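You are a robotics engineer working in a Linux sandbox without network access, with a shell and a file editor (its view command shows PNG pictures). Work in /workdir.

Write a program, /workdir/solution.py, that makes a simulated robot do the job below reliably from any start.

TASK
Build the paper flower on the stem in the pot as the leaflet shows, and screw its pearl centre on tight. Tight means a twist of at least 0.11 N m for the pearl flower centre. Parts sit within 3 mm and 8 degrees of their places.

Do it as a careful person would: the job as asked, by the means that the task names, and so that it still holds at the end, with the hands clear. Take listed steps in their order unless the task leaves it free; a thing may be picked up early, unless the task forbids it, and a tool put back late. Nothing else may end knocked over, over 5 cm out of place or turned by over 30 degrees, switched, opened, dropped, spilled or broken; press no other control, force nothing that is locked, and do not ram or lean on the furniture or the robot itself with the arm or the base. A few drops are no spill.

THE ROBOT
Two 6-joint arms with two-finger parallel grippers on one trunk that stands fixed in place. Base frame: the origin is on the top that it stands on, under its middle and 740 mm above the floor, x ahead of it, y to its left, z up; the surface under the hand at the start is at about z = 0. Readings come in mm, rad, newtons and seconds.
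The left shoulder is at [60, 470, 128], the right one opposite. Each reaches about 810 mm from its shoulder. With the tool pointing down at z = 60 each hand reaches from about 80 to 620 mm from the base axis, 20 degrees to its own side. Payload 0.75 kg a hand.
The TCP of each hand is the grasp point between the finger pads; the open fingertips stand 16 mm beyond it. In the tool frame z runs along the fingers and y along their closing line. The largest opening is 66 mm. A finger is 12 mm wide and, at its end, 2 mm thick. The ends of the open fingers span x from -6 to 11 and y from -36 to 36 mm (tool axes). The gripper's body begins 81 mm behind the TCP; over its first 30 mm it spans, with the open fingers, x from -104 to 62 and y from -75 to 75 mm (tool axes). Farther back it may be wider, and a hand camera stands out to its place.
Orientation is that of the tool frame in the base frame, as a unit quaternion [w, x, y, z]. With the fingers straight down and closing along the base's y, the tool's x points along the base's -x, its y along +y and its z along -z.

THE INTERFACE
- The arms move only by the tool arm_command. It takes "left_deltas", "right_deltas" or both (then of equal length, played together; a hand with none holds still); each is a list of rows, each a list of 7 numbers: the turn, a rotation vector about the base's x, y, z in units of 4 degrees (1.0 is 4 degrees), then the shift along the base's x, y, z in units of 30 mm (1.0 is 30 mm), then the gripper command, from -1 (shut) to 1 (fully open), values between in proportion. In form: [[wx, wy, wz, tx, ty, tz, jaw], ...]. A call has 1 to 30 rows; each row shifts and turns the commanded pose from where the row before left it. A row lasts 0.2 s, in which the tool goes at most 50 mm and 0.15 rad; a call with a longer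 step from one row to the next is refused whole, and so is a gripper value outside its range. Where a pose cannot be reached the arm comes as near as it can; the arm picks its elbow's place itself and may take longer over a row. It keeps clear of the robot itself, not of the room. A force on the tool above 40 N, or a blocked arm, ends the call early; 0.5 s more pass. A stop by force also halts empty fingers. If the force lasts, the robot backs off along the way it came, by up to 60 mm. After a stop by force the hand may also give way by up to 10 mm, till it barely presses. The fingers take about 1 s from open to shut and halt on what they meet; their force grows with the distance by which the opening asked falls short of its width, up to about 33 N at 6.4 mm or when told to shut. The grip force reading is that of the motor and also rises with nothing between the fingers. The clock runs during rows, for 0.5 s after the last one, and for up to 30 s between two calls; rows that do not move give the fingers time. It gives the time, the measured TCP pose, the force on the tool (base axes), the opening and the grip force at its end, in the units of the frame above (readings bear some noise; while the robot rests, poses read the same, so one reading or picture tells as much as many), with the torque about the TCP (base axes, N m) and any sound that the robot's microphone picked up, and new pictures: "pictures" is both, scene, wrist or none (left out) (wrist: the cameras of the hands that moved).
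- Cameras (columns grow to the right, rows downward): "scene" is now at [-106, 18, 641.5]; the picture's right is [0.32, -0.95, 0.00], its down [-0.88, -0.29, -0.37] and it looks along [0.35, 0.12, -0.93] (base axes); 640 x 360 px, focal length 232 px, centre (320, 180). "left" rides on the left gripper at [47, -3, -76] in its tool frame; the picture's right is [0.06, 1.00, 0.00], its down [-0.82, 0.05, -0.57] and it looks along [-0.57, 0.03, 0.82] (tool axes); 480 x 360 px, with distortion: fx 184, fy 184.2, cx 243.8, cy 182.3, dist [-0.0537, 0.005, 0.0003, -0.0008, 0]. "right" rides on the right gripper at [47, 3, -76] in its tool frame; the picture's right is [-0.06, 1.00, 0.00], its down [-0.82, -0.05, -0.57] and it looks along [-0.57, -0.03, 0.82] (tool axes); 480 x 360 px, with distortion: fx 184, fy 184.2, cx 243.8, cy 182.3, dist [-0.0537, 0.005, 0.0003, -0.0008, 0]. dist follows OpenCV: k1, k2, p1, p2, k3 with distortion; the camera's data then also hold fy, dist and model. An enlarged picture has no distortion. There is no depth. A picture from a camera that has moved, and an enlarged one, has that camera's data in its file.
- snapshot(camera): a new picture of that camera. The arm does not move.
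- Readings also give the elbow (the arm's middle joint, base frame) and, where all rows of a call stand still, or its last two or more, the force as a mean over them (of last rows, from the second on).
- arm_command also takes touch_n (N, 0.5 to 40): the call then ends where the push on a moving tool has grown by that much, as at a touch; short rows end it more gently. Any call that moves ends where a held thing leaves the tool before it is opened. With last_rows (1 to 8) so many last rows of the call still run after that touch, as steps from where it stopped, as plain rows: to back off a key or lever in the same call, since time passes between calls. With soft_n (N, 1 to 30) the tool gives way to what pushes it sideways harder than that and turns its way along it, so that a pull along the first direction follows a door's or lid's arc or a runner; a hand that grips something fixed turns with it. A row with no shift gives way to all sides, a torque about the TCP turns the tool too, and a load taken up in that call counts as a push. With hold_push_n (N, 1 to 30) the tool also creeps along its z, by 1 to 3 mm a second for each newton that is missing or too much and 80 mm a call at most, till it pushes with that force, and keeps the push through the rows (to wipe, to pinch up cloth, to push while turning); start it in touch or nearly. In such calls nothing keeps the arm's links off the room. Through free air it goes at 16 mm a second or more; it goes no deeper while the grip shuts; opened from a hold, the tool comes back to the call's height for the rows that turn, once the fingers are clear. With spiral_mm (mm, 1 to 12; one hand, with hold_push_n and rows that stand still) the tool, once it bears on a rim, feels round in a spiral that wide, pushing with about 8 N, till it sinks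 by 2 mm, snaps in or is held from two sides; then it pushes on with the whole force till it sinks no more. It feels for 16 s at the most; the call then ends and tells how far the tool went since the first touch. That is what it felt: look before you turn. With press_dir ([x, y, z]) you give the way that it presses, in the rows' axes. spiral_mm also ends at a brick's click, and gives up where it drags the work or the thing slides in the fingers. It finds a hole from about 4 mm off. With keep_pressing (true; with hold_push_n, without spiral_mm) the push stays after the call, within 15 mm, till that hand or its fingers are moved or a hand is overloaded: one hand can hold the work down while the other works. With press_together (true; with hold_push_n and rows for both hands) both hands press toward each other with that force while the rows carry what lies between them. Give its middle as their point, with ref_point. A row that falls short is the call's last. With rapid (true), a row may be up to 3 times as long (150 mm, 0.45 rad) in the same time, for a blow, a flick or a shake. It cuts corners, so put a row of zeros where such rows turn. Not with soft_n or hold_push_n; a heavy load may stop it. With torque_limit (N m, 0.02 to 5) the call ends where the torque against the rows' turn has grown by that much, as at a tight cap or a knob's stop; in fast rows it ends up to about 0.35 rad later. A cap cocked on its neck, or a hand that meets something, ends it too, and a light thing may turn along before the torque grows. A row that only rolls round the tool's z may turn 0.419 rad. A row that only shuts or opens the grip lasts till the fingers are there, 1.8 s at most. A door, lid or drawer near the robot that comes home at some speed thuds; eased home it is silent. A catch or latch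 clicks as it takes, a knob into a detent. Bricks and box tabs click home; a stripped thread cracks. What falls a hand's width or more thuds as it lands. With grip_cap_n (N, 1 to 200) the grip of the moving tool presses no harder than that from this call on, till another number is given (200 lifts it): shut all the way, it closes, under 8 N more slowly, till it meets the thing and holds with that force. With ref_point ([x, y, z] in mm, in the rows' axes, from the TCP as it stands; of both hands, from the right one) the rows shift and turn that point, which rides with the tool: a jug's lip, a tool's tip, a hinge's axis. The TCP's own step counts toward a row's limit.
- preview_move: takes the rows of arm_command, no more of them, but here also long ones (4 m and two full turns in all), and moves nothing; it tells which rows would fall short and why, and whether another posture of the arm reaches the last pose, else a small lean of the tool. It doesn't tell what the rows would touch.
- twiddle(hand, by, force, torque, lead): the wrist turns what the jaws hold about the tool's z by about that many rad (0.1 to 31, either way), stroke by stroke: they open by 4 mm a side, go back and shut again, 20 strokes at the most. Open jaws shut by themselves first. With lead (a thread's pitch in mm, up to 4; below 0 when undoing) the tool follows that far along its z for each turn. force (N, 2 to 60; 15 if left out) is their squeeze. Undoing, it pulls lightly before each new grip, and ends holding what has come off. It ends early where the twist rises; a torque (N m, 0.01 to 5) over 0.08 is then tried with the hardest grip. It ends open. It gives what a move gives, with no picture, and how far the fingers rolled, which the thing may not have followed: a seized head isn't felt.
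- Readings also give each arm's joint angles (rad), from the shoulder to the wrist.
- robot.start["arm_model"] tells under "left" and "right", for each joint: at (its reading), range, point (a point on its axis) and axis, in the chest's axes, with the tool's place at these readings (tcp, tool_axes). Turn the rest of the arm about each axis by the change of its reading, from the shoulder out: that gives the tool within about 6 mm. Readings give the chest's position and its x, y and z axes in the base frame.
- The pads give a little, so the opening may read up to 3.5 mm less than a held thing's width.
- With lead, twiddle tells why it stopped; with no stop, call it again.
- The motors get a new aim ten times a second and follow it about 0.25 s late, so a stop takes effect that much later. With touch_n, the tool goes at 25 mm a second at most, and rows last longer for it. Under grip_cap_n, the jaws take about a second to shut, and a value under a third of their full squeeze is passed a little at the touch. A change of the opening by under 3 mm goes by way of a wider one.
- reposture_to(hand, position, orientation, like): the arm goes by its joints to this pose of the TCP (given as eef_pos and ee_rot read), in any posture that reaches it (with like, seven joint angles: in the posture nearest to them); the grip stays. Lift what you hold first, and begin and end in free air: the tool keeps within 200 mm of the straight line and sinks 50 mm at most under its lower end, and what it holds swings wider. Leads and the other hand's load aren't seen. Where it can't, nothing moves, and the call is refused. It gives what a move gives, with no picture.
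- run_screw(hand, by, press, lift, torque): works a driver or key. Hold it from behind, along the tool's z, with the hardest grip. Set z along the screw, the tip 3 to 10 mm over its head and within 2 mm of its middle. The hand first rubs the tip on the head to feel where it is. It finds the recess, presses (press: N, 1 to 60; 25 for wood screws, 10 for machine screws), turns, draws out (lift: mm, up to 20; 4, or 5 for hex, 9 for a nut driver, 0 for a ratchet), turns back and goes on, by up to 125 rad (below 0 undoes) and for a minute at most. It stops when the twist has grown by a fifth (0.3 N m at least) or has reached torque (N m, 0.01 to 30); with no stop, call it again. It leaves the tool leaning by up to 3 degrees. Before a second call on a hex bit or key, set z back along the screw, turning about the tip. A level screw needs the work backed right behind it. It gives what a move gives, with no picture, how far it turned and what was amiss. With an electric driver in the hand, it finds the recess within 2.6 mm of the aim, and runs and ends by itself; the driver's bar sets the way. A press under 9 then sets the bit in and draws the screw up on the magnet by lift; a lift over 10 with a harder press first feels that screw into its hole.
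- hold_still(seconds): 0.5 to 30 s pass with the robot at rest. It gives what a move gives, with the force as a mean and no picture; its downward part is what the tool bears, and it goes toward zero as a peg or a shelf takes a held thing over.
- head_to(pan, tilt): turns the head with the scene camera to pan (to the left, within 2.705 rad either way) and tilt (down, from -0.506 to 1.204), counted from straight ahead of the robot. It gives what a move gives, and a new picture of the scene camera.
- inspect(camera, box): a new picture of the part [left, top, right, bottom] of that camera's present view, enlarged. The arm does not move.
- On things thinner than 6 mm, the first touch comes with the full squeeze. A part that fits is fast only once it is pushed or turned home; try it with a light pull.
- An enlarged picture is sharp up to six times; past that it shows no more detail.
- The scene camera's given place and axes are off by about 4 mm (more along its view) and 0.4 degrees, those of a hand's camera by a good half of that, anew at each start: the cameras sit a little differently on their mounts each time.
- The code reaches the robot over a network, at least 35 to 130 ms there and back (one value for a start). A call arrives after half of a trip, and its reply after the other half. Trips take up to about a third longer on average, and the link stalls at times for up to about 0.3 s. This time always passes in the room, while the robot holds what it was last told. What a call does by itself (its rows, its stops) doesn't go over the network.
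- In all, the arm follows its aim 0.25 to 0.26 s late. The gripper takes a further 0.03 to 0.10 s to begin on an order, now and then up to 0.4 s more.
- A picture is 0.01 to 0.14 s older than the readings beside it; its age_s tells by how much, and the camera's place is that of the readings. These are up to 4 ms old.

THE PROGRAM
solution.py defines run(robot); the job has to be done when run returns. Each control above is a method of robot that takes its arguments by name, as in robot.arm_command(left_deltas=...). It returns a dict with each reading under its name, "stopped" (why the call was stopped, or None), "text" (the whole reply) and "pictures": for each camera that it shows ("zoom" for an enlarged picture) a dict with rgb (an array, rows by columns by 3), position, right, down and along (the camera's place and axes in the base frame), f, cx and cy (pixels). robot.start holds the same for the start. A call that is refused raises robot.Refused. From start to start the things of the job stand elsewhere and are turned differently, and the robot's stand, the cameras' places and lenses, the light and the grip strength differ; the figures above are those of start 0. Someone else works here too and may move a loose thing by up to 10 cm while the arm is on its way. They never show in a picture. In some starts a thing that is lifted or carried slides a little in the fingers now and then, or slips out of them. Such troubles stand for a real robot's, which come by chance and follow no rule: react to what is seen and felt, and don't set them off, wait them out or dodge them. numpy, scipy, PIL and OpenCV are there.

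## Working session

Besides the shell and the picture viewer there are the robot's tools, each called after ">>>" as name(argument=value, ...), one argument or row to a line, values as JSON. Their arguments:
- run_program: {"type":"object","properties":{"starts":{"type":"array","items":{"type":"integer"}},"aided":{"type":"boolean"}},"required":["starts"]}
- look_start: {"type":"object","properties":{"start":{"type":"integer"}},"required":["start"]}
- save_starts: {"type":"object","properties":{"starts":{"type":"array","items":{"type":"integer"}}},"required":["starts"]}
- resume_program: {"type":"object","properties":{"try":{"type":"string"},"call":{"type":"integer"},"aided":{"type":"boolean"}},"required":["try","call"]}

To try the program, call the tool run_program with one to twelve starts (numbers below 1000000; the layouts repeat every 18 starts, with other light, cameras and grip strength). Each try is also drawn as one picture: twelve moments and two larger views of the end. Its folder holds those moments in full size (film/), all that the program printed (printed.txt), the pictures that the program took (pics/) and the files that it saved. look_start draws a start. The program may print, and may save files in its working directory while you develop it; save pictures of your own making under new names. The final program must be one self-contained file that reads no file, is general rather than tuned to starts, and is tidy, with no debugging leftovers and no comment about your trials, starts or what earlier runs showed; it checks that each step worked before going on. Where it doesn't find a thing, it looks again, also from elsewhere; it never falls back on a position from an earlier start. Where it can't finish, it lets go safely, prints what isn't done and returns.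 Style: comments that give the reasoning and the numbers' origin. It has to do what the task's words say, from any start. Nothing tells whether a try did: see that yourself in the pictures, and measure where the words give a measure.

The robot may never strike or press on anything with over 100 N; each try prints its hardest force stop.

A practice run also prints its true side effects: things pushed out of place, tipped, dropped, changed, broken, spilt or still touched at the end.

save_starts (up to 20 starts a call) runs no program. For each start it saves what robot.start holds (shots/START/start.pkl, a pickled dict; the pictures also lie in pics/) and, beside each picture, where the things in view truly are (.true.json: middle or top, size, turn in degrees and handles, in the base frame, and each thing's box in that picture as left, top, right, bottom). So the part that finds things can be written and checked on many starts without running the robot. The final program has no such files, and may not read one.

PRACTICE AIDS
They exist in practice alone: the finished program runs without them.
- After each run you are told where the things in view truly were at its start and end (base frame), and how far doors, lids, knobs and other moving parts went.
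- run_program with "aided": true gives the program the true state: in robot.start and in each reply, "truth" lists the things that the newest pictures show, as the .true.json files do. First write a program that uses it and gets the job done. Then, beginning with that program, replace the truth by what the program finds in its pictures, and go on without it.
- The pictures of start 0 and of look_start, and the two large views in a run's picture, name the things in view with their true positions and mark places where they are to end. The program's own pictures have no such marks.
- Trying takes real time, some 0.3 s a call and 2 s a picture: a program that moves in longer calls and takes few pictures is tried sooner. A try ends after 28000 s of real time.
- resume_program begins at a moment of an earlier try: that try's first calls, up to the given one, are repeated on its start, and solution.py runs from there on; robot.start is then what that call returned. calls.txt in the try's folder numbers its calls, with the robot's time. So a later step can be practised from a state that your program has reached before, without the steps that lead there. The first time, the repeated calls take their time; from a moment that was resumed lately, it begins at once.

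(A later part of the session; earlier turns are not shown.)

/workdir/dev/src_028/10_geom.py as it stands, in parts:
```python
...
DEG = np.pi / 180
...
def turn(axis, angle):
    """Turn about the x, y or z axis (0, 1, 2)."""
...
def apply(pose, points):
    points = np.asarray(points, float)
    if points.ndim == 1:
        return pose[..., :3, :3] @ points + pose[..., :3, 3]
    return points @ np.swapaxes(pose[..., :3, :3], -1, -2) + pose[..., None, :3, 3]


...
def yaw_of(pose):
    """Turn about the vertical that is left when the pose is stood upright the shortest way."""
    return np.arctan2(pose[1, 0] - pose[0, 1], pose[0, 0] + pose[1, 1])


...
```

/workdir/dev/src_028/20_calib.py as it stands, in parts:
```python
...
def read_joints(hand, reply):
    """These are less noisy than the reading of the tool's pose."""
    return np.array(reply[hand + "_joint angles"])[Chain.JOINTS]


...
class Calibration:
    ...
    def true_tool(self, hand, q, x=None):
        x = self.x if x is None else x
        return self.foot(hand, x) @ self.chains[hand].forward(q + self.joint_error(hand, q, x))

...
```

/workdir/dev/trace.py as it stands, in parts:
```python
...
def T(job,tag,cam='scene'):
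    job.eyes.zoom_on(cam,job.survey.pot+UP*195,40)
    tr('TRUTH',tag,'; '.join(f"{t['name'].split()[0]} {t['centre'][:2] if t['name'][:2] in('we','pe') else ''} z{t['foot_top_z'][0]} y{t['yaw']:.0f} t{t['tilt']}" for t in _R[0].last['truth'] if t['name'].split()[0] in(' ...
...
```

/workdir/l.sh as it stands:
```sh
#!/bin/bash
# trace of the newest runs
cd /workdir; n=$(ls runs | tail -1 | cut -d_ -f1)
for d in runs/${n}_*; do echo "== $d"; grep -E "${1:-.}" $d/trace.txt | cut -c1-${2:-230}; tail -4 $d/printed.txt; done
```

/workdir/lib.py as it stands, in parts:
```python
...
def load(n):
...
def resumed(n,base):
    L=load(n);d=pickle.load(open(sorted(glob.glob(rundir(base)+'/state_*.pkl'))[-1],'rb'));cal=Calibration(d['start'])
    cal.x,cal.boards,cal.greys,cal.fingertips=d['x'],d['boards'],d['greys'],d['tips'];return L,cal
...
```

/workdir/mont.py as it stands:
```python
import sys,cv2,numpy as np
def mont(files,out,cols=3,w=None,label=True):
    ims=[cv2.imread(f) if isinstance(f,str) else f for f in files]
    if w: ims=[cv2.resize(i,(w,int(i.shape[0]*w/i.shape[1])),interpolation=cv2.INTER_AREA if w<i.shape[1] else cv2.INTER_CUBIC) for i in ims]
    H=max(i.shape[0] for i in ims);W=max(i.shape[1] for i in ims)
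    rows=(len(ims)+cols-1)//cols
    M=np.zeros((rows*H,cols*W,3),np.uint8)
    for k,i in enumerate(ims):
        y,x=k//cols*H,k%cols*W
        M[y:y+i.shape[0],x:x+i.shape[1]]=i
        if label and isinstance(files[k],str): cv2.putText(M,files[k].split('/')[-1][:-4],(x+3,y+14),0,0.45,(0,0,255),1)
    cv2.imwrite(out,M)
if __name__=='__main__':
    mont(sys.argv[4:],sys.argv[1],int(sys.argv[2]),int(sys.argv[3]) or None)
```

```bash
cd /workdir; ./l.sh "SETB|stroke|wrench|screw_on|choose_grip|feed False|turn_back|tri " 260
```

```text
== runs/031_start7
[62 0s] choose_grip leaf pair right [ 0.3  0.  20.5] lean 26.0 side 0.0 spin -30.0
[133 198s] feed False -0.1,0.2,-153/0 1.4,-0.2,-155/3 0.6,-0.2,-158/3 0.2,-0.0,-159/2 -0.8,0.9,-160/4 -0.8,0.6,-160/3 -0.5,-0.4,-160/4 0.1,-0.7,-160/3 0.5,-0.3,-161/0
[137 0s] choose_grip sleeve left [-10.6   0.   42.9] lean 26.0 side 0.0 spin -6.0
[185 0s] choose_grip calyx right [ 0.3  0.  20.5] lean 26.0 side 0.0 spin -42.0
[190 0s] SETBACK the calyx is not where it was
[208 0s] choose_grip calyx right [ 0.3  0.  20.5] lean 26.0 side 0.0 spin -78.0
[252 0s] choose_grip purple ring left [ 0.3  0.  20.5] lean 26.0 side 0.0 spin 126.0
[317 0s] choose_grip pink ring left [ 0.3  0.  20.5] lean 26.0 side 0.0 spin 6.0
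[378 0s] choose_grip white ring left [ 0.3  0.  20.5] lean 26.0 side 0.0 spin -54.0
[425 0s] choose_grip stamen ring right [ 0.3  0.  20.5] lean 26.0 side 0.0 spin 36.0
[472 0s] choose_grip pearl right [ 3.2  0.  19.7] lean -10.0 side 0.0 spin -120.0
[491 0s]   tri 12.0 q0.49 [202.7  22.7 185.7] o136 o137
[491 0s]   tri 2.8 q0.98 [202.4  22.4 198.3] o138 o139
[513 675s] feed False -0.3,0.4,11/0 0.5,1.3,11/2 -0.4,-0.0,11/3 -0.6,-0.9,9/5 -0.2,-0.9,9/5 0.8,0.9,6/4 -0.6,1.3,6/5 0.4,-1.3,4/4 0.5,-0.0,2/4 -1.5,0.2,1/5 -0.7,0.4,-2/4 -0.4,0.3,-4/3 -0.4,0.3,-4/5 -0.2,0.2,-4/6 -0.2,0.2,-4/0
[514 680s] stroke right p3.0 None 117 tot 117 lo[ 0.  -0.6 -0.2] hi[0.4 0.  0. ] fr 0.040 w26.2 
[520 0s] choose_wrench left [-0.  0. 19.] lean 0.0 side 0.0 spin 0.0 back 246
[530 0s] turn_back weig[211.0, 20.0] z0 y73 t0; larg z139 y20 t0; pink z151 y171 t0; smal z163 y111 t0; pear[211.0, 20.0] z194 y31 t0
[541 728s] stroke left p3.0 None 322 tot 439 lo[-0.  -0.1 -1.7] hi[0. 0. 0.] fr 0.040 w26.0 
[546 0s] turn_back weig[211.0, 20.0] z0 y73 t0; larg z139 y20 t0; pink z151 y171 t0; smal z163 y111 t0; pear[211.0, 20.0] z193 y69 t0
[552 760s] stroke left p3.0 None 330 tot 769 lo[ 0.   0.  -1.8] hi[0.3 0.1 0. ] fr 0.040 w26.0 
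[557 0s] turn_back weig[211.0, 20.0] z0 y73 t0; larg z139 y20 t0; pink z151 y171 t0; smal z163 y111 t0; pear[211.0, 20.0] z192 y99 t0
[563 793s] stroke left p3.0 None 329 tot 1098 lo[-0.9 -0.2 -1.8] hi[0. 0. 0.] fr 0.040 w26.2 
[568 0s] turn_back weig[211.0, 20.0] z0 y73 t0; larg z139 y20 t0; pink z151 y171 t0; smal z163 y111 t0; pear[211.0, 20.0] z190 y129 t0
[629 0s] stroke left p3.0 None 331 tot 1428 lo[-0.3  0.  -1.2] hi[1.  1.  0.1] fr 0.040 w26.0 8 6 4 4 5 4 7 2 5 3 5 7 7 3 7 7 0 3 5 4 2 4 8 5 8 0 6 0
[634 0s] turn_back weig[211.0, 20.0] z0 y73 t0; larg z139 y20 t0; pink z151 y171 t0; smal z163 y111 t0; pear[211.0, 20.0] z189 y159 t0
[693 0s] stroke left p3.0 None 330 tot 1759 lo[-0.4  0.  -1.8] hi[1.  1.4 0. ] fr 0.042 w26.0 5 5 7 8 0 7 4 4 3 6 4 7 3 4 4 9 7 3 2 7 5 3 5 5 3 7 3 5
[698 0s] turn_back weig[211.0, 20.0] z0 y73 t0; larg z139 y20 t0; pink z151 y171 t0; smal z163 y110 t0; pear[211.0, 20.0] z188 y-171 t0
[759 0s] stroke left p3.0 None 330 tot 2089 lo[-0.8 -0.8 -1.5] hi[0.3 0.2 0.3] fr 0.042 w26.0 -1 4 6 2 1 6 4 4 4 2 5 7 5 7 5 7 -1 6 3 5 2 3 5 3 5 7 -0 -0
[764 0s] turn_back weig[211.0, 20.0] z0 y72 t0; larg z139 y19 t0; pink z151 y170 t0; smal z163 y110 t0; pear[211.0, 20.0] z187 y-141 t0
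[797 1004s] stroke left p3.0 84 84 tot 2172 lo[ 0.  -0.4 -0.3] hi[0.5 0.1 0.3] fr 0.043 w26.2 3 5 3 5 17 (7) 26 (14)
[801 0s] turn_back weig[211.0, 20.0] z0 y72 t0; larg z139 y19 t0; pink z151 y170 t0; smal z163 y109 t0; pear[211.0, 20.0] z187 y136 t0
[822 1024s] stroke left p9.0 12 11 tot 2184 lo[-0.5 -0.2 -0.9] hi[0.4 0.3 0. ] fr 0.043 w26.2 32 (18) 35 (18) 42 (24)
[825 0s] screw_on weig[210.0, 20.0] z0 y72 t0; larg z139 y18 t0; pink z151 y169 t0; smal z163 y109 t0; pear[210.0, 20.0] z187 y128 t0
Setback: the calyx is not where it was.
== runs/031_start9
[65 0s] choose_grip leaf pair right [ 0.3  0.  20.5] lean 26.0 side 0.0 spin -54.0
[110 0s] choose_grip sleeve left [-10.6   0.   42.9] lean 26.0 side 0.0 spin 126.0
[150 0s] choose_grip calyx right [ 0.3  0.  20.5] lean 26.0 side 0.0 spin -48.0
[192 0s] choose_grip purple ring left [ 0.3  0.  20.5] lean 26.0 side 0.0 spin 144.0
[252 0s] choose_grip pink ring left [ 0.3  0.  20.5] lean 26.0 side 0.0 spin -48.0
[257 0s] SETBACK the pink ring is not where it was
[273 0s] choose_grip pink ring left [ 0.3  0.  20.5] lean 26.0 side 0.0 spin -174.0
[323 0s] choose_grip white ring right [ 0.3  0.  20.5] lean 26.0 side 0.0 spin 42.0
[335 461s] feed False 0.5,1.0,-191/0 0.5,1.0,-191/3 -0.5,-0.3,-191/3 -0.5,-0.3,-191/3 -0.4,0.1,-191/4 -0.4,0.1,-191/0
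[338 464s] feed False -0.4,0.1,-191/4 0.2,-0.0,-191/4 0.2,-0.0,-191/5 0.2,-0.0,-191/0
[374 0s] choose_grip stamen ring left [ 0.3  0.  20.5] lean 26.0 side 0.0 spin -168.0
[388 526s] feed False -0.2,-0.7,-185/0 0.1,-0.3,-186/1 0.1,-0.3,-186/3 0.0,-0.0,-186/3 -0.1,0.0,-186/4 0.2,-0.2,-186/4 0.2,-0.2,-186/4 0.2,-0.6,-186/0
[391 529s] feed False 0.2,-0.6,-186/4 -0.4,0.3,-185/4 -0.6,0.7,-185/4 0.5,0.8,-185/0
[429 0s] choose_grip pearl right [ 4.7  0.  20.5] lean -26.0 side 0.0 spin 180.0
[445 0s]   tri 12.0 q0.48 [385.1   7.7 186.9] o120 o121
[445 0s]   tri 2.8 q0.89 [385.3   7.  198.6] o122 o123
[467 624s] feed False -0.5,0.0,8/0 1.0,-0.0,9/1 0.3,-0.2,6/1 0.1,0.2,4/1 -0.0,0.1,2/2 -0.9,0.0,1/3 -0.0,-0.6,-1/3 0.2,-0.3,-2/4 0.1,0.2,-1/5 0.8,0.6,-4/2 0.8,0.7,-4/3 1.1,0.5,-4/4 1.1,0.5,-4/5 0.6,0.1,-4/6 -0.5,-1.2,-4/5 -0.8,-1.0,-4/7 0.2,1.1,-4/0
[468 628s] stroke right p3.0 None 63 tot 63 lo[-0.1 -0.2 -0.8] hi[0. 0. 0.] fr 0.040 w26.4 
[474 0s] choose_wrench left [ 4.7  0.  20.5] lean -26.0 side 0.0 spin 0.0 back 112
[484 0s] turn_back weig[390.0, 7.0] z0 y-117 t0; larg z139 y-50 t0; pink z151 y41 t0; smal z163 y-58 t0; pear[390.0, 7.0] z194 y7 t0
[487 657s] stroke left p3.0 None 103 tot 166 lo[-0.6 -1.1 -0.6] hi[0. 0. 0.] fr 0.040 w26.4 
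[491 0s] turn_back weig[390.0, 7.0] z0 y-118 t0; larg z139 y-50 t0; pink z151 y41 t0; smal z163 y-58 t0; pear[390.0, 7.0] z194 y-97 t0
[494 671s] stroke left p3.0 None 91 tot 257 lo[-1.2 -0.6  0. ] hi[0.  0.  0.2] fr 0.040 w26.4 
[498 0s] turn_back weig[390.0, 7.0] z0 y-118 t0; larg z139 y-50 t0; pink z151 y41 t0; smal z163 y-58 t0; pear[390.0, 7.0] z193 y173 t0
[502 684s] stroke left p3.0 None 90 tot 347 lo[-0.8 -1.  -0.7] hi[0. 0. 0.] fr 0.040 w26.0 
[506 0s] turn_back weig[390.0, 7.0] z0 y-118 t0; larg z139 y-50 t0; pink z151 y41 t0; smal z163 y-58 t0; pear[390.0, 7.0] z193 y83 t0
[510 698s] stroke left p3.0 None 90 tot 437 lo[-1.2 -1.   0. ] hi[0.  0.  0.8] fr 0.040 w26.4 
[514 0s] turn_back weig[390.0, 7.0] z0 y-118 t0; larg z139 y-50 t0; pink z151 y41 t0; smal z163 y-58 t0; pear[390.0, 7.0] z193 y-7 t0
[518 712s] stroke left p3.0 None 90 tot 527 lo[-1.2 -0.1 -1. ] hi[0. 0. 0.] fr 0.040 w26.0 
[522 0s] turn_back weig[390.0, 7.0] z0 y-118 t0; larg z139 y-50 t0; pink z151 y41 t0; smal z163 y-58 t0; pear[390.0, 7.0] z192 y-97 t0
[525 725s] stroke left p3.0 None 90 tot 617 lo[-0.7 -0.4  0. ] hi[0.  0.  0.1] fr 0.040 w26.0 
[529 0s] turn_back weig[390.0, 7.0] z0 y-118 t0; larg z139 y-50 t0; pink z151 y41 t0; smal z163 y-58 t0; pear[390.0, 7.0] z192 y173 t0
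[531 737s] stroke left p3.0 None 90 tot 707 lo[-0.5 -0.3 -0.6] hi[0. 0. 0.] fr 0.040 w26.0 
[535 0s] turn_back weig[390.0, 7.0] z0 y-118 t0; larg z139 y-50 t0; pink z151 y41 t0; smal z163 y-58 t0; pear[390.0, 7.0] z192 y83 t0
[537 749s] stroke left p3.0 None 90 tot 797 lo[-0.8 -0.1 -1.1] hi[0. 0. 0.] fr 0.040 w26.4 
[541 0s] turn_back weig[390.0, 7.0] z0 y-118 t0; larg z139 y-50 t0; pink z151 y41 t0; smal z163 y-58 t0; pear[390.0, 7.0] z192 y-7 t0
[544 762s] stroke left p3.0 None 90 tot 887 lo[-0.8 -0.6  0. ] hi[0.  0.  0.8] fr 0.040 w26.0 
[548 0s] turn_back weig[390.0, 7.0] z0 y-118 t0; larg z139 y-50 t0; pink z151 y41 t0; smal z163 y-58 t0; pear[390.0, 7.0] z191 y-97 t0
[550 774s] stroke left p3.0 None 90 tot 977 lo[-0.8 -0.2 -0.6] hi[0. 0. 0.] fr 0.040 w26.0 
[554 0s] turn_back weig[390.0, 7.0] z0 y-118 t0; larg z139 y-50 t0; pink z151 y41 t0; smal z163 y-58 t0; pear[390.0, 7.0] z191 y173 t0
[557 787s] stroke left p3.0 None 90 tot 1067 lo[-1.2 -0.8  0. ] hi[0.  0.  0.5] fr 0.040 w26.4 
[561 0s] turn_back weig[390.0, 7.0] z0 y-118 t0; larg z139 y-50 t0; pink z151 y41 t0; smal z163 y-58 t0; pear[390.0, 7.0] z191 y83 t0
[565 801s] stroke left p3.0 None 90 tot 1157 lo[ 0.   0.  -0.1] hi[0.7 0.  0. ] fr 0.040 w26.0 
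[569 0s] turn_back weig[389.0, 7.0] z0 y-118 t0; larg z139 y-50 t0; pink z151 y41 t0; smal z163 y-58 t0; pear[389.0, 7.0] z190 y-7 t0
[572 814s] stroke left p3.0 None 90 tot 1246 lo[ 0.  -0.4 -0.4] hi[0.8 0.  0. ] fr 0.040 w26.0 
[576 0s] turn_back weig[389.0, 7.0] z0 y-118 t0; larg z139 y-50 t0; pink z151 y41 t0; smal z163 y-58 t0; pear[389.0, 7.0] z190 y-97 t0
[597 0s] stroke left p3.0 None 90 tot 1337 lo[-2.4 -0.9 -0.9] hi[0.  0.1 0. ] fr 0.040 w26.4 -4 4 1 -1 -0 -4 3 9
[601 0s] turn_back weig[389.0, 7.0] z0 y-118 t0; larg z139 y-50 t0; pink z151 y41 t0; smal z163 y-58 t0; pear[389.0, 7.0] z190 y173 t0
[619 0s] stroke left p3.0 None 90 tot 1427 lo[-1.4 -0.7 -0.2] hi[0.3 0.1 0.6] fr 0.040 w26.0 -4 -6 3 5 6 7 2 -2
[623 0s] turn_back weig[389.0, 7.0] z0 y-118 t0; larg z139 y-50 t0; pink z151 y41 t0; smal z163 y-58 t0; pear[389.0, 7.0] z189 y83 t0
[641 0s] stroke left p3.0 None 90 tot 1517 lo[-1.8 -0.7 -0.4] hi[0.  0.4 0.7] fr 0.030 w26.4 5 1 -1 -2 -3 5 -2 -6
[645 0s] turn_back weig[389.0, 7.0] z0 y-118 t0; larg z139 y-50 t0; pink z151 y41 t0; smal z163 y-58 t0; pear[389.0, 7.0] z189 y-7 t0
[666 0s] stroke left p3.0 None 90 tot 1607 lo[-0.9 -0.6 -0.4] hi[0.4 0.1 0.8] fr 0.013 w26.0 -14 -2 -3 -1 7 -3 1 -3
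[670 0s] turn_back weig[389.0, 7.0] z0 y-118 t0; larg z139 y-50 t0; pink z151 y41 t0; smal z163 y-58 t0; pear[389.0, 7.0] z189 y-97 t0
[690 0s] stroke left p3.0 None 90 tot 1697 lo[-0.4 -0.1 -0.9] hi[0.3 0.6 0.1] fr 0.010 w26.0 -3 -9 -5 -5 -3 -5 12 1
[694 0s] turn_back weig[389.0, 7.0] z0 y-118 t0; larg z139 y-50 t0; pink z151 y41 t0; smal z163 y-58 t0; pear[389.0, 7.0] z188 y173 t0
[716 0s] stroke left p3.0 None 90 tot 1787 lo[-0.7 -0.6 -0.7] hi[0.7 0.3 0.4] fr -0.005 w26.0 -5 -2 -8 -6 -0 -1 -7 -3
[720 0s] turn_back weig[389.0, 7.0] z0 y-118 t0; larg z139 y-50 t0; pink z151 y41 t0; smal z163 y-58 t0; pear[389.0, 7.0] z188 y83 t0
[741 0s] stroke left p3.0 None 90 tot 1877 lo[-2.5 -1.2 -0.8] hi[0.1 0.  0.2] fr -0.008 w26.4 -1 -5 0 3 -8 -5 4 -3
[745 0s] turn_back weig[389.0, 7.0] z0 y-118 t0; larg z139 y-50 t0; pink z151 y41 t0; smal z163 y-59 t0; pear[389.0, 7.0] z188 y-7 t0
[764 0s] stroke left p3.0 None 90 tot 1967 lo[-2.4 -1.1 -0.8] hi[0.  0.3 0.3] fr -0.011 w26.4 -1 -4 -8 -11 3 -1 3 -4
[768 0s] turn_back weig[389.0, 7.0] z0 y-118 t0; larg z139 y-50 t0; pink z151 y41 t0; smal z163 y-59 t0; pear[389.0, 7.0] z187 y-97 t0
[787 0s] stroke left p3.0 None 90 tot 2057 lo[-0.7 -0.5 -0.3] hi[0.5 0.2 1.1] fr -0.012 w26.0 -6 -3 5 -7 9 -7 -2 2
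[791 0s] turn_back weig[389.0, 7.0] z0 y-118 t0; larg z139 y-50 t0; pink z151 y41 t0; smal z163 y-59 t0; pear[389.0, 7.0] z187 y173 t0
[810 0s] stroke left p3.0 None 89 tot 2146 lo[-0.7 -0.3 -0.4] hi[0.  0.2 0.8] fr -0.011 w26.0 -9 -4 -8 2 2 -1 -1 1
[814 0s] turn_back weig[389.0, 7.0] z0 y-118 t0; larg z139 y-51 t0; pink z151 y40 t0; smal z163 y-60 t0; pear[389.0, 7.0] z187 y84 t0
[822 0s] stroke left p3.0 38 38 tot 2184 lo[-2.1 -1.1  0. ] hi[0.  0.2 0.6] fr -0.010 w26.4 <1> 9 <2> 15 <6>
[826 0s] turn_back weig[389.0, 8.0] z0 y-124 t0; larg z139 y-56 t0; pink z151 y34 t0; smal z163 y-66 t0; pear[389.0, 8.0] z187 y48 t0
[881 0s] stroke left p9.0 70 70 tot 2254 lo[-2.4 -1.2 -5.8] hi[0.  0.7 0. ] fr -0.010 w26.4 <2> 16 <2> 36 (15) <2> 26 (13) <2> 22 <2> 17 <2> 10 <2> 8 <3> 18 <3> 29 (15) <3> 30 (17) <3> 24 <3> 20 <3> 13 <3> 3 <4> 2 <4> 7 <4> 19 <7>
[886 0s] turn_back weig[387.0, 9.0] z0 y-131 t0; larg z139 y-64 t0; pink z151 y27 t0; smal z163 y-73 t0; pear[387.0, 9.0] z187 y37 t0
[929 0s] stroke left p9.0 75 75 tot 2329 lo[-4.1 -2.1 -7. ] hi[0.  0.3 0.2] fr -0.010 w26.4 <3> 17 <3> 22 <3> 18 <3> 19 <3> 7 <3> 1 <3> 5 <3> 3 <3> 7 <3> 8 <3> 9 <4> 6 <4> -2 <4> 4 <4> -1 <5> 6 <6> -2 <6> 1 <9>
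[934 0s] turn_back weig[384.0, 11.0] z0 y-140 t0; larg z139 y-73 t0; pink z151 y17 t0; smal z163 y-83 t0; pear[384.0, 11.0] z187 y-12 t0
[942 0s] stroke left p9.0 8 8 tot 2337 lo[-3.2 -0.6 -0.8] hi[0.  0.2 0. ] fr -0.010 w26.4 <3> -1 <4>
[945 0s] screw_on weig[381.0, 11.0] z0 y-144 t0; larg z139 y-77 t0; pink z151 y13 t0; smal z163 y-87 t0; pear[381.0, 11.0] z187 y-16 t0
Setback: the pink ring is not where it was.
```

View /workdir/runs/031_start7/film.png

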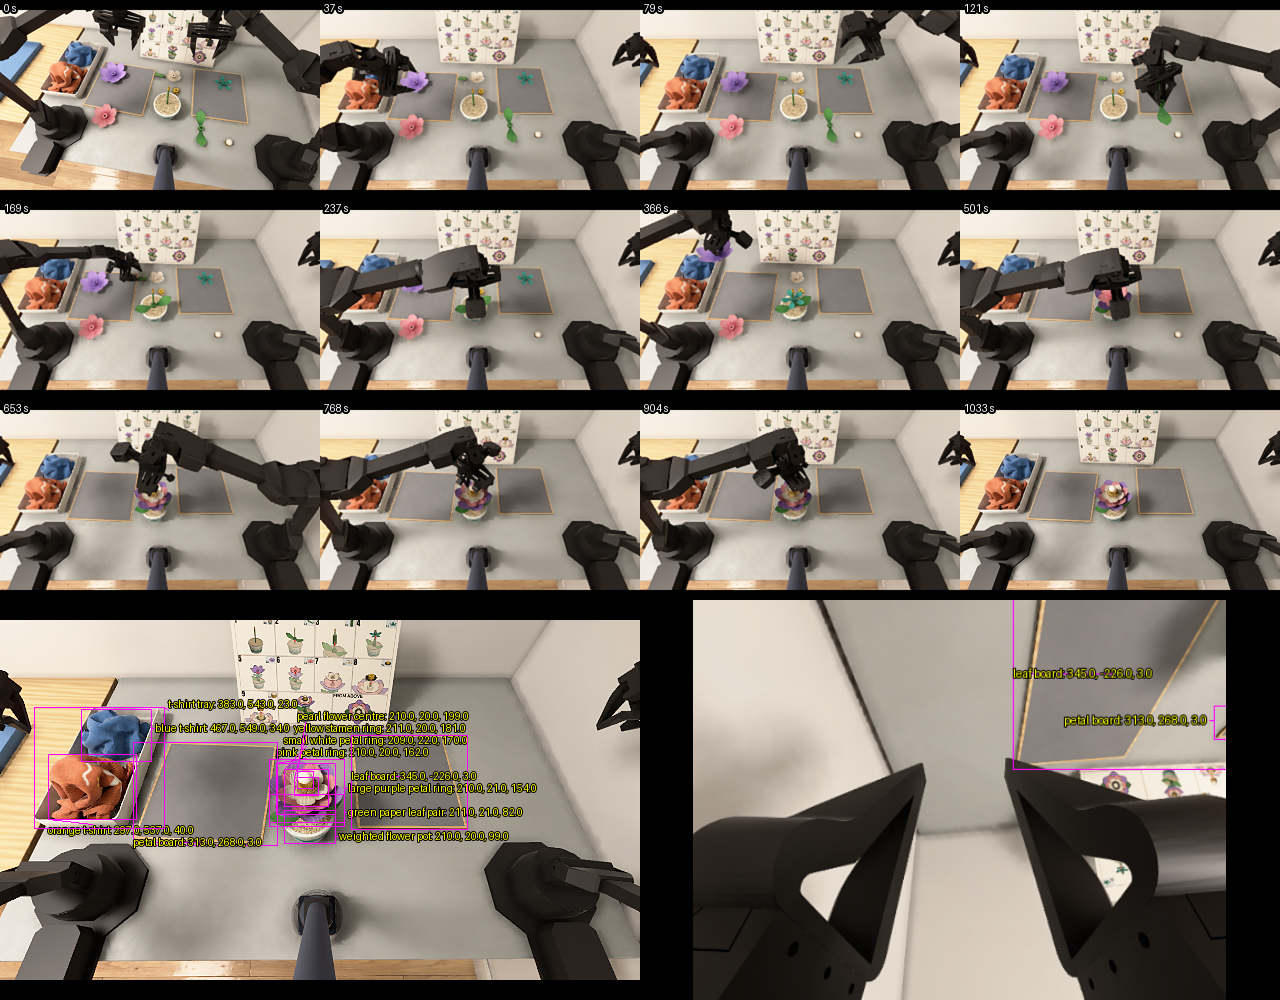

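```bash
cd /workdir && cat > dev/seat.py <<'E'
from lib import *
n,a,b,h=sys.argv[1],int(sys.argv[2]),int(sys.argv[3]),sys.argv[4]
L,cal=resumed(n,sys.argv[5] if len(sys.argv)>5 else n)
for i in range(a,min(b,len(L)-1)):
    k,kw,r=L[i]
    if k=='arm_command':
        q=read_joints(h,r);T=cal.true_tool(h,q)
        print(i,apply(T,[4,0,19]).round(1),'yaw %.1f'%(yaw_of(T@turn(1,np.pi))/DEG),'Fz',r[h+'_force'][2],'Mz',r[h+'_wrist_torque'][2],'w',r[h+'_gripper_width'],*[l[:90] for l in r['text'].split('\n') if not l.startswith(('left','chest','head','right','clock'))],end=' ')
        if L[i+1][0]!='inspect':print()
    elif k=='inspect':
        t={t['name'].split()[0]:t for t in r['truth']}
        try:print('pot',t['weighted']['centre'][:2],t['weighted']['yaw'],t['weighted']['tilt'],'rel',round(t['pearl']['yaw']-t['weighted']['yaw']),t['pearl']['foot_top_z'])
        except Exception as e:print()
E
./py dev/seat.py 31.9 814 945 left; cat runs/031_start9/printed.txt; ls runs/031_start9 | grep -v "^o[0-9]"
```

```text
pot [389.0, 7.0] -118.0 0 rel 202 [187.0, 212.0]
815 [384.1   8.9 188.4] yaw -21.3 Fz -1.6 Mz -0.06 w 26.0 pot [389.0, 7.0] -118.0 0 rel 202 [187.0, 212.0]
817 [384.1   8.2 188.9] yaw -30.7 Fz 3.2 Mz 0.18 w 26.0 pot [389.0, 7.0] -119.0 0 rel 193 [187.0, 212.0]
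819 [382.1   7.8 189. ] yaw -44.9 Fz 5.9 Mz 0.26 w 26.0 pot [388.0, 7.0] -120.0 0 rel 181 [187.0, 212.0]
821 [383.5   9.1 188.8] yaw -59.0 Fz -4.2 Mz 0.19 w 26.4 pot [389.0, 8.0] -124.0 0 rel 172 [187.0, 212.0]
823 [383.3   9.9 189.3] yaw -59.4 Fz -5.4 Mz 0.0 w 39.1 
824 [384.7   7.7 188.7] yaw 0.7 Fz -6.4 Mz -0.09 w 39.1 
825 [384.1   7.7 190.2] yaw 0.8 Fz -3.0 Mz 0.0 w 39.1 pot [389.0, 8.0] -124.0 0 rel 172 [187.0, 212.0]
827 [383.6   9.2 189.7] yaw 0.8 Fz 0.3 Mz -0.04 w 39.1 
828 [383.    9.1 188.8] yaw 0.7 Fz 6.6 Mz 0.04 w 26.4 pot [389.0, 8.0] -124.0 0 rel 172 [187.0, 212.0]
830 [381.5   9.2 188.1] yaw -2.8 Fz 11.3 Mz 0.26 w 26.4 pot [387.0, 8.0] -126.0 0 rel 171 [187.0, 212.0]
832 [381.2   9.  187.8] yaw -5.8 Fz 14.9 Mz 0.47 w 26.4 pot [387.0, 8.0] -126.0 0 rel 170 [187.0, 212.0]
834 [381.3   8.8 187.8] yaw -6.2 Fz 13.7 Mz 0.32 w 26.4 
835 [381.1   9.2 187.7] yaw -6.4 Fz 13.4 Mz 0.34 w 26.4 
836 [381.1   9.2 187.7] yaw -6.4 Fz 14.0 Mz 0.28 w 26.4 
837 [381.9   9.7 187.6] yaw -6.4 Fz 13.4 Mz 0.26 w 26.4 
838 [381.1   9.3 187.4] yaw -10.1 Fz 8.9 Mz 0.34 w 26.7 pot [387.0, 8.0] -127.0 0 rel 171 [187.0, 212.0]
840 [381.7   9.7 187.2] yaw -10.2 Fz 8.7 Mz 0.31 w 26.7 
841 [381.9   9.4 187.9] yaw -10.3 Fz 7.9 Mz 0.25 w 26.7 
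842 [381.8   9.5 187.5] yaw -10.3 Fz 8.3 Mz 0.26 w 26.7 
843 [381.4   9.3 187.4] yaw -10.4 Fz 7.6 Mz 0.23 w 26.7 
844 [381.1   9.  187.2] yaw -14.0 Fz 14.1 Mz 0.31 w 26.7 pot [387.0, 8.0] -127.0 0 rel 170 [187.0, 212.0]
846 [380.8   9.1 186.6] yaw -18.3 Fz 8.4 Mz 0.27 w 26.7 pot [387.0, 8.0] -127.0 0 rel 170 [187.0, 212.0]
848 [381.3   9.5 186.1] yaw -22.0 Fz 8.3 Mz 0.19 w 26.7 pot [387.0, 8.0] -127.0 0 rel 170 [187.0, 212.0]
850 [381.6   9.2 185.6] yaw -26.0 Fz 7.0 Mz 0.16 w 26.4 pot [387.0, 8.0] -127.0 0 rel 170 [187.0, 212.0]
852 [381.6   8.6 186.3] yaw -30.0 Fz 7.5 Mz 0.26 w 26.4 pot [387.0, 8.0] -127.0 0 rel 170 [187.0, 212.0]
854 [381.5   8.7 185.2] yaw -33.2 Fz 7.8 Mz 0.3 w 26.4 pot [387.0, 8.0] -127.0 0 rel 170 [187.0, 212.0]
856 [381.5   8.7 185.2] yaw -33.4 Fz 7.0 Mz 0.23 w 26.4 
857 [382.2   8.9 185.2] yaw -33.4 Fz 6.7 Mz 0.24 w 26.4 
858 [382.2   8.9 185.2] yaw -33.5 Fz 7.4 Mz 0.19 w 26.4 
859 [382.2   9.  185.8] yaw -33.5 Fz 6.1 Mz 0.17 w 26.4 
860 [382.1   8.4 185.1] yaw -36.6 Fz 9.5 Mz 0.44 w 26.4 pot [387.0, 8.0] -127.0 0 rel 169 [187.0, 212.0]
862 [382.4   8.6 185.1] yaw -37.0 Fz 8.0 Mz 0.31 w 26.4 
863 [382.1   9.1 185.4] yaw -37.1 Fz 7.6 Mz 0.28 w 26.4 
864 [381.8   8.9 185.3] yaw -37.2 Fz 7.1 Mz 0.23 w 26.4 
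865 [382.    8.5 185.5] yaw -37.3 Fz 6.5 Mz 0.2 w 26.4 
866 [382.4   7.8 184.4] yaw -41.2 Fz 16.2 Mz 0.3 w 26.7 pot [387.0, 8.0] -127.0 0 rel 169 [187.0, 212.0]
868 [382.2   8.3 184.4] yaw -44.7 Fz 10.1 Mz 0.25 w 26.7 pot [387.0, 8.0] -127.0 0 rel 169 [187.0, 212.0]
870 [382.    8.2 183. ] yaw -49.6 Fz 5.8 Mz 0.19 w 26.7 pot [387.0, 8.0] -127.0 0 rel 168 [187.0, 212.0]
872 [381.4   8.8 183.5] yaw -53.6 Fz 4.8 Mz 0.1 w 26.7 pot [386.0, 8.0] -128.0 0 rel 169 [187.0, 212.0]
874 [380.6   8.5 183.5] yaw -57.5 Fz -0.2 Mz 0.06 w 26.4 pot [386.0, 8.0] -128.0 0 rel 168 [187.0, 212.0]
876 [381.4   8.5 183.2] yaw -61.5 Fz -0.4 Mz 0.11 w 26.4 pot [386.0, 8.0] -128.0 0 rel 168 [187.0, 212.0]
878 [380.7   8.4 183.5] yaw -65.0 Fz 0.2 Mz 0.29 w 26.4 pot [386.0, 8.0] -129.0 0 rel 169 [187.0, 212.0]
880 [381.3   8.8 183.3] yaw -69.1 Fz -0.1 Mz 0.09 w 26.4 pot [387.0, 9.0] -131.0 0 rel 168 [187.0, 212.0]
882 [382.    9.3 183.3] yaw -68.9 Fz 2.4 Mz 0.01 w 26.4 
883 [382.    9.3 183.3] yaw -68.9 Fz 1.7 Mz -0.04 w 39.1 
884 [383.6   8.5 188.2] yaw -9.5 Fz -5.1 Mz -0.11 w 39.1 
885 [383.7   8.4 188.8] yaw -9.2 Fz -0.2 Mz -0.05 w 39.1 pot [387.0, 9.0] -131.0 0 rel 168 [187.0, 212.0]
887 [380.   11.1 184.8] yaw -9.2 Fz -4.1 Mz -0.06 w 39.1 
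888 [381.2   9.6 187. ] yaw -9.4 Fz -0.5 Mz 0.1 w 39.1 
889 [382.1   9.9 185.8] yaw -9.5 Fz 4.2 Mz 0.03 w 39.1 
890 [381.9  10.2 185.1] yaw -9.5 Fz 0.4 Mz -0.02 w 26.4 pot [387.0, 9.0] -131.0 0 rel 168 [187.0, 212.0]
892 [380.5  10.  185.4] yaw -13.0 Fz 10.9 Mz 0.3 w 26.4 pot [385.0, 8.0] -134.0 0 rel 168 [187.0, 212.0]
894 [380.3   9.7 184.9] yaw -16.5 Fz 20.0 Mz 0.35 w 26.4 pot [385.0, 8.0] -134.0 0 rel 168 [187.0, 212.0]
896 [380.1   9.3 182.7] yaw -20.5 Fz 18.3 Mz 0.29 w 26.7 pot [385.0, 8.0] -134.0 0 rel 168 [187.0, 212.0]
898 [380.6  10.1 182.1] yaw -24.9 Fz 11.9 Mz 0.27 w 26.7 pot [385.0, 8.0] -134.0 0 rel 168 [187.0, 212.0]
900 [380.2   9.1 180.6] yaw -29.1 Fz 18.0 Mz 0.15 w 26.7 pot [385.0, 8.0] -134.0 0 rel 167 [187.0, 212.0]
902 [380.9   9.1 179.2] yaw -33.5 Fz 15.6 Mz 0.06 w 26.7 pot [385.0, 8.0] -134.0 0 rel 167 [187.0, 212.0]
904 [380.6   9.2 178.3] yaw -37.0 Fz 16.5 Mz 0.08 w 26.4 pot [385.0, 8.0] -134.0 0 rel 167 [187.0, 212.0]
906 [379.9   9.5 178.8] yaw -41.1 Fz 5.9 Mz 0.07 w 26.4 pot [384.0, 9.0] -134.0 0 rel 164 [187.0, 212.0]
908 [380.3   8.2 179.3] yaw -44.8 Fz 14.4 Mz 0.07 w 26.4 pot [384.0, 8.0] -134.0 0 rel 161 [187.0, 212.0]
910 [380.    9.1 178.8] yaw -48.8 Fz 5.9 Mz 0.09 w 26.4 pot [384.0, 9.0] -135.0 0 rel 158 [187.0, 212.0]
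912 [379.2   8.5 178.3] yaw -52.7 Fz 3.7 Mz 0.06 w 26.4 pot [384.0, 9.0] -135.0 0 rel 155 [187.0, 212.0]
914 [379.3   8.7 179.4] yaw -56.9 Fz 1.4 Mz 0.09 w 26.4 pot [384.0, 9.0] -135.0 0 rel 151 [187.0, 212.0]
916 [379.4   8.6 178.2] yaw -61.0 Fz 0.5 Mz 0.1 w 26.4 pot [384.0, 8.0] -135.0 0 rel 146 [187.0, 212.0]
918 [378.7   8.2 178.3] yaw -64.6 Fz -0.5 Mz 0.08 w 26.4 pot [383.0, 8.0] -136.0 0 rel 144 [187.0, 212.0]
920 [378.7   7.8 178.6] yaw -68.8 Fz 0.0 Mz 0.09 w 26.4 pot [383.0, 8.0] -136.0 0 rel 140 [187.0, 212.0]
922 [378.5   8.3 178.7] yaw -72.5 Fz 0.2 Mz 0.12 w 26.4 pot [383.0, 8.0] -136.0 0 rel 136 [187.0, 212.0]
924 [377.6   8.4 179.1] yaw -76.8 Fz -0.1 Mz 0.1 w 26.4 pot [383.0, 9.0] -137.0 0 rel 133 [187.0, 212.0]
926 [377.5   8.6 178.5] yaw -80.9 Fz -1.3 Mz 0.14 w 26.4 pot [383.0, 9.0] -137.0 0 rel 129 [187.0, 212.0]
928 [379.3  10.1 178.9] yaw -84.5 Fz 0.1 Mz 0.1 w 26.4 pot [384.0, 11.0] -140.0 0 rel 128 [187.0, 212.0]
930 [378.6  10.9 178.6] yaw -84.8 Fz -1.3 Mz 0.09 w 26.4 
931 [378.8  10.6 179.3] yaw -84.4 Fz -2.1 Mz 0.0 w 39.1 
932 [382.2  10.6 187.5] yaw -24.5 Fz -4.6 Mz -0.09 w 39.1 
933 [382.4   9.9 186.6] yaw -24.6 Fz 3.8 Mz 0.03 w 39.1 pot [384.0, 11.0] -140.0 0 rel 128 [187.0, 212.0]
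935 [378.   13.6 188.5] yaw -24.6 Fz 2.4 Mz -0.06 w 39.1 
936 [378.9  13.  187.6] yaw -24.6 Fz 3.0 Mz 0.08 w 39.1 
937 [378.9  13.  187.6] yaw -24.6 Fz -0.5 Mz -0.07 w 26.4 pot [384.0, 11.0] -140.0 0 rel 128 [187.0, 212.0]
939 [375.7  13.2 187.3] yaw -28.6 Fz 9.0 Mz 0.11 w 26.0 pot [381.0, 11.0] -143.0 0 rel 128 [187.0, 212.0]
941 [376.   12.4 186.7] yaw -31.9 Fz 18.7 Mz 0.29 w 26.4 pot [381.0, 11.0] -144.0 0 rel 128 [187.0, 212.0]
943 [375.9  12.4 187.2] yaw -31.9 Fz 2.4 Mz 0.12 w 26.4 
944 [375.8  11.6 184.7] yaw -32.0 Fz 4.4 Mz 0.05 w 39.1 Setback: the pink ring is not where it was.
calls.txt
film
film.png
log.pkl
pics
printed.txt
solution.py
state_0.pkl
state_1.pkl
state_2.pkl
state_3.pkl
state_4.pkl
state_5.pkl
state_6.pkl
state_7.pkl
trace.txt
```

```bash
cd /workdir && cat > /tmp/a.py <<'E'
from lib import *
import collections,re
L=load('31.9')
c=collections.defaultdict(list)
for i,(k,kw,r) in enumerate(L):
    for l in r.get('text','').split('\n'): c[re.sub(r'[-\d.]+','#',l)[:110]].append(i)
for k,v in c.items(): print(len(v),k,v[:8])
print(set(k for _,_,r in L for k in r))
for i in (816,822,831,881,893,899,901,903,905,907,913,921,929,934,945):
    print(i,[(t['name'].split()[0][:5],t['centre'][2],t['foot_top_z'],round(t['yaw']),t['tilt']) for t in L[i][2]['truth'] if t['name'].split()[0] in('pearl','yellow','small','weighted','teal')])
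print([t for t in L[945][2]['truth'] if t['name'][:5] in('pearl','weigh')])
E
./py /tmp/a.py
```

```text
646 clock: # [0, 1, 2, 3, 5, 8, 10, 12]
646 left_eef_pos: [#, #, #] [0, 1, 2, 3, 5, 8, 10, 12]
646 left_ee_rot: [#, #, #, #] [0, 1, 2, 3, 5, 8, 10, 12]
646 left_force: [#, #, #] [0, 1, 2, 3, 5, 8, 10, 12]
646 left_wrist_torque: [#, #, #] [0, 1, 2, 3, 5, 8, 10, 12]
646 left_gripper_width: # [0, 1, 2, 3, 5, 8, 10, 12]
646 left_grip_force: # [0, 1, 2, 3, 5, 8, 10, 12]
646 left_joint angles: [#, #, #, #, #, #, #] [0, 1, 2, 3, 5, 8, 10, 12]
646 left_elbow: [#, #, #] [0, 1, 2, 3, 5, 8, 10, 12]
646 right_eef_pos: [#, #, #] [0, 1, 2, 3, 5, 8, 10, 12]
646 right_ee_rot: [#, #, #, #] [0, 1, 2, 3, 5, 8, 10, 12]
646 right_force: [#, #, #] [0, 1, 2, 3, 5, 8, 10, 12]
646 right_wrist_torque: [#, #, #] [0, 1, 2, 3, 5, 8, 10, 12]
646 right_gripper_width: # [0, 1, 2, 3, 5, 8, 10, 12]
646 right_grip_force: # [0, 1, 2, 3, 5, 8, 10, 12]
646 right_joint angles: [#, #, #, #, #, #, #] [0, 1, 2, 3, 5, 8, 10, 12]
646 right_elbow: [#, #, #] [0, 1, 2, 3, 5, 8, 10, 12]
646 chest position: [#, #, #] [0, 1, 2, 3, 5, 8, 10, 12]
646 chest axes: [[#, #, #], [#, #, #], [#, #, #]] [0, 1, 2, 3, 5, 8, 10, 12]
646 head pan, tilt: [#, #] [0, 1, 2, 3, 5, 8, 10, 12]
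160 right joints allow a turn about the tool's z of: [#, #] [1, 26, 29, 31, 33, 35, 36, 38]
484 left joints allow a turn about the tool's z of: [#, #] [2, 5, 8, 10, 12, 14, 15, 17]
284 # times; it has an f, cx and cy of its own [4, 6, 27, 50, 51, 52, 53, 54]
18 taken [7, 9, 11, 13, 16, 18, 20, 22]
91 left_mean force: [#, #, #] [44, 79, 101, 118, 142, 158, 183, 203]
91 right_mean force: [#, #, #] [44, 79, 101, 118, 142, 158, 183, 203]
{'4.67 times; it has an f, cx and cy of its own', '4.06 times; it has an f, cx and cy of its own', '6.00 times; it has an f, cx and cy of its own', '5.37 times; it has an f, cx and cy of its own', 'right_mean force', 'left_force', '4.16 times; it has an f, cx and cy of its own', 'left_mean force', '1.56 times; it has an f, cx and cy of its own', '5.14 times; it has an f, cx and cy of its own', '2.02 times; it has an f, cx and cy of its own', '4.62 times; it has an f, cx and cy of its own', 'taken', '2.71 times; it has an f, cx and cy of its own', 'left_eef_pos', '4.44 times; it has an f, cx and cy of its own', '3.79 times; it has an f, cx and cy of its own', '3.11 times; it has an f, cx and cy of its own', 'chest position', '3.87 times; it has an f, cx and cy of its own', 'left_gripper_width', '4.12 times; it has an f, cx and cy of its own', 'left_elbow', '5.29 times; it has an f, cx and cy of its own', 'truth', '5.30 times; it has an f, cx and cy of its own', "right joints allow a turn about the tool's z of", 'stopped', 'right_ee_rot', 'right_wrist_torque', '3.76 times; it has an f, cx and cy of its own', '4.02 times; it has an f, cx and cy of its own', 'right_grip_force', '1.27 times; it has an f, cx and cy of its own', '2.32 times; it has an f, cx and cy of its own', 'head pan, tilt', 'left_joint angles', '4.55 times; it has an f, cx and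 cy of its own', 'pictures', '4.61 times; it has an f, cx and cy of its own', '3.32 times; it has an f, cx and cy of its own', 'wall', 'right_elbow', '5.38 times; it has an f, cx and cy of its own', 'right_eef_pos', '2.61 times; it has an f, cx and cy of its own', '5.83 times; it has an f, cx and cy of its own', 'chest axes', '3.74 times; it has an f, cx and cy of its own', '5.90 times; it has an f, cx and cy of its own', '4.49 times; it has an f, cx and cy of its own', 'right_gripper_width', 'arm_model', '2.59 times; it has an f, cx and cy of its own', 'left_ee_rot', '2.01 times; it has an f, cx and cy of its own', '1.69 times; it has an f, cx and cy of its own', '2.36 times; it has an f, cx and cy of its own', '4.37 times; it has an f, cx and cy of its own', '4.14 times; it has an f, cx and cy of its own', 'right_joint angles', '4.66 times; it has an f, cx and cy of its own', '3.84 times; it has an f, cx and cy of its own', "left joints allow a turn about the tool's z of", 'left_grip_force', '5.22 times; it has an f, cx and cy of its own', '5.74 times; it has an f, cx and cy of its own', '5.98 times; it has an f, cx and cy of its own', '4.39 times; it has an f, cx and cy of its own', '2.37 times; it has an f, cx and cy of its own', '4.56 times; it has an f, cx and cy of its own', '5.69 times; it has an f, cx and cy of its own', 'left_wrist_torque', 'text', '3.27 times; it has an f, cx and cy of its own', 'clock', '5.62 times; it has an f, cx and cy of its own', '5.73 times; it has an f, cx and cy of its own', '5.46 times; it has an f, cx and cy of its own', 'right_force', '5.87 times; it has an f, cx and cy of its own', '5.61 times; it has an f, cx and cy of its own', '5.55 times; it has an f, cx and cy of its own', '3.83 times; it has an f, cx and cy of its own', '5.68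 times; it has an f, cx and cy of its own', '5.93 times; it has an f, cx and cy of its own'}
816 [('weigh', 99.0, [0.0, 198.0], -118, 0), ('teal', 133.0, [127.0, 139.0], -71, 0), ('small', 170.0, [163.0, 178.0], -60, 0), ('yello', 181.0, [175.0, 187.0], 73, 0), ('pearl', 199.0, [187.0, 212.0], 84, 0)]
822 [('weigh', 99.0, [0.0, 198.0], -124, 0), ('teal', 133.0, [127.0, 139.0], -76, 0), ('small', 170.0, [163.0, 177.0], -66, 0), ('yello', 181.0, [175.0, 187.0], 68, 0), ('pearl', 199.0, [187.0, 212.0], 48, 0)]
831 [('weigh', 99.0, [0.0, 198.0], -126, 0), ('teal', 133.0, [127.0, 139.0], -79, 0), ('small', 170.0, [163.0, 177.0], -68, 0), ('yello', 181.0, [175.0, 187.0], 65, 0), ('pearl', 199.0, [187.0, 212.0], 45, 0)]
881 [('weigh', 99.0, [0.0, 198.0], -131, 0), ('teal', 133.0, [127.0, 139.0], -83, 0), ('small', 170.0, [163.0, 178.0], -73, 0), ('yello', 181.0, [175.0, 187.0], 60, 0), ('pearl', 199.0, [187.0, 212.0], 37, 0)]
893 [('weigh', 99.0, [0.0, 198.0], -134, 0), ('teal', 133.0, [127.0, 139.0], -86, 0), ('small', 170.0, [163.0, 177.0], -76, 0), ('yello', 181.0, [175.0, 187.0], 57, 0), ('pearl', 199.0, [187.0, 212.0], 34, 0)]
899 [('weigh', 99.0, [0.0, 198.0], -134, 0), ('teal', 133.0, [127.0, 139.0], -87, 0), ('small', 170.0, [163.0, 177.0], -76, 0), ('yello', 181.0, [175.0, 187.0], 57, 0), ('pearl', 199.0, [187.0, 212.0], 34, 0)]
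901 [('weigh', 99.0, [0.0, 198.0], -134, 0), ('teal', 133.0, [127.0, 139.0], -87, 0), ('small', 170.0, [163.0, 177.0], -76, 0), ('yello', 181.0, [175.0, 187.0], 57, 0), ('pearl', 199.0, [187.0, 212.0], 33, 0)]
903 [('weigh', 99.0, [0.0, 198.0], -134, 0), ('teal', 133.0, [127.0, 139.0], -87, 0), ('small', 170.0, [163.0, 177.0], -76, 0), ('yello', 181.0, [175.0, 187.0], 57, 0), ('pearl', 199.0, [187.0, 212.0], 33, 0)]
905 [('weigh', 99.0, [0.0, 198.0], -134, 0), ('teal', 133.0, [127.0, 139.0], -87, 0), ('small', 170.0, [163.0, 177.0], -76, 0), ('yello', 181.0, [175.0, 187.0], 57, 0), ('pearl', 199.0, [187.0, 212.0], 33, 0)]
907 [('weigh', 99.0, [0.0, 198.0], -134, 0), ('teal', 133.0, [127.0, 140.0], -87, 0), ('small', 170.0, [163.0, 178.0], -77, 0), ('yello', 181.0, [175.0, 187.0], 56, 0), ('pearl', 199.0, [187.0, 212.0], 30, 0)]
913 [('weigh', 99.0, [0.0, 198.0], -135, 0), ('teal', 133.0, [127.0, 139.0], -87, 0), ('small', 170.0, [163.0, 178.0], -77, 0), ('yello', 181.0, [175.0, 187.0], 56, 0), ('pearl', 199.0, [187.0, 212.0], 20, 0)]
921 [('weigh', 99.0, [0.0, 198.0], -136, 0), ('teal', 133.0, [127.0, 139.0], -88, 0), ('small', 170.0, [163.0, 177.0], -78, 0), ('yello', 181.0, [175.0, 187.0], 55, 0), ('pearl', 199.0, [187.0, 212.0], 4, 0)]
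929 [('weigh', 99.0, [0.0, 198.0], -140, 0), ('teal', 133.0, [127.0, 139.0], -93, 0), ('small', 170.0, [163.0, 178.0], -83, 0), ('yello', 181.0, [175.0, 187.0], 50, 0), ('pearl', 199.0, [187.0, 212.0], -12, 0)]
934 [('weigh', 99.0, [0.0, 198.0], -140, 0), ('teal', 133.0, [127.0, 139.0], -93, 0), ('small', 170.0, [163.0, 177.0], -83, 0), ('yello', 181.0, [175.0, 187.0], 50, 0), ('pearl', 199.0, [187.0, 212.0], -12, 0)]
945 [('weigh', 99.0, [0.0, 198.0], -144, 0), ('teal', 133.0, [127.0, 139.0], -97, 0), ('small', 170.0, [163.0, 177.0], -87, 0), ('yello', 181.0, [175.0, 187.0], 46, 0), ('pearl', 199.0, [187.0, 212.0], -16, 0)]
[{'name': 'weighted flower pot', 'centre': [381.0, 11.0, 99.0], 'size': [120.0, 120.0, 198.0], 'yaw': -144.0, 'tilt': 0, 'foot_top_z': [0.0, 198.0]}, {'name': 'pearl flower centre', 'centre': [381.0, 11.0, 199.0], 'size': [28.0, 28.0, 25.0], 'yaw': -16.0, 'tilt': 0, 'foot_top_z': [187.0, 212.0]}]
```

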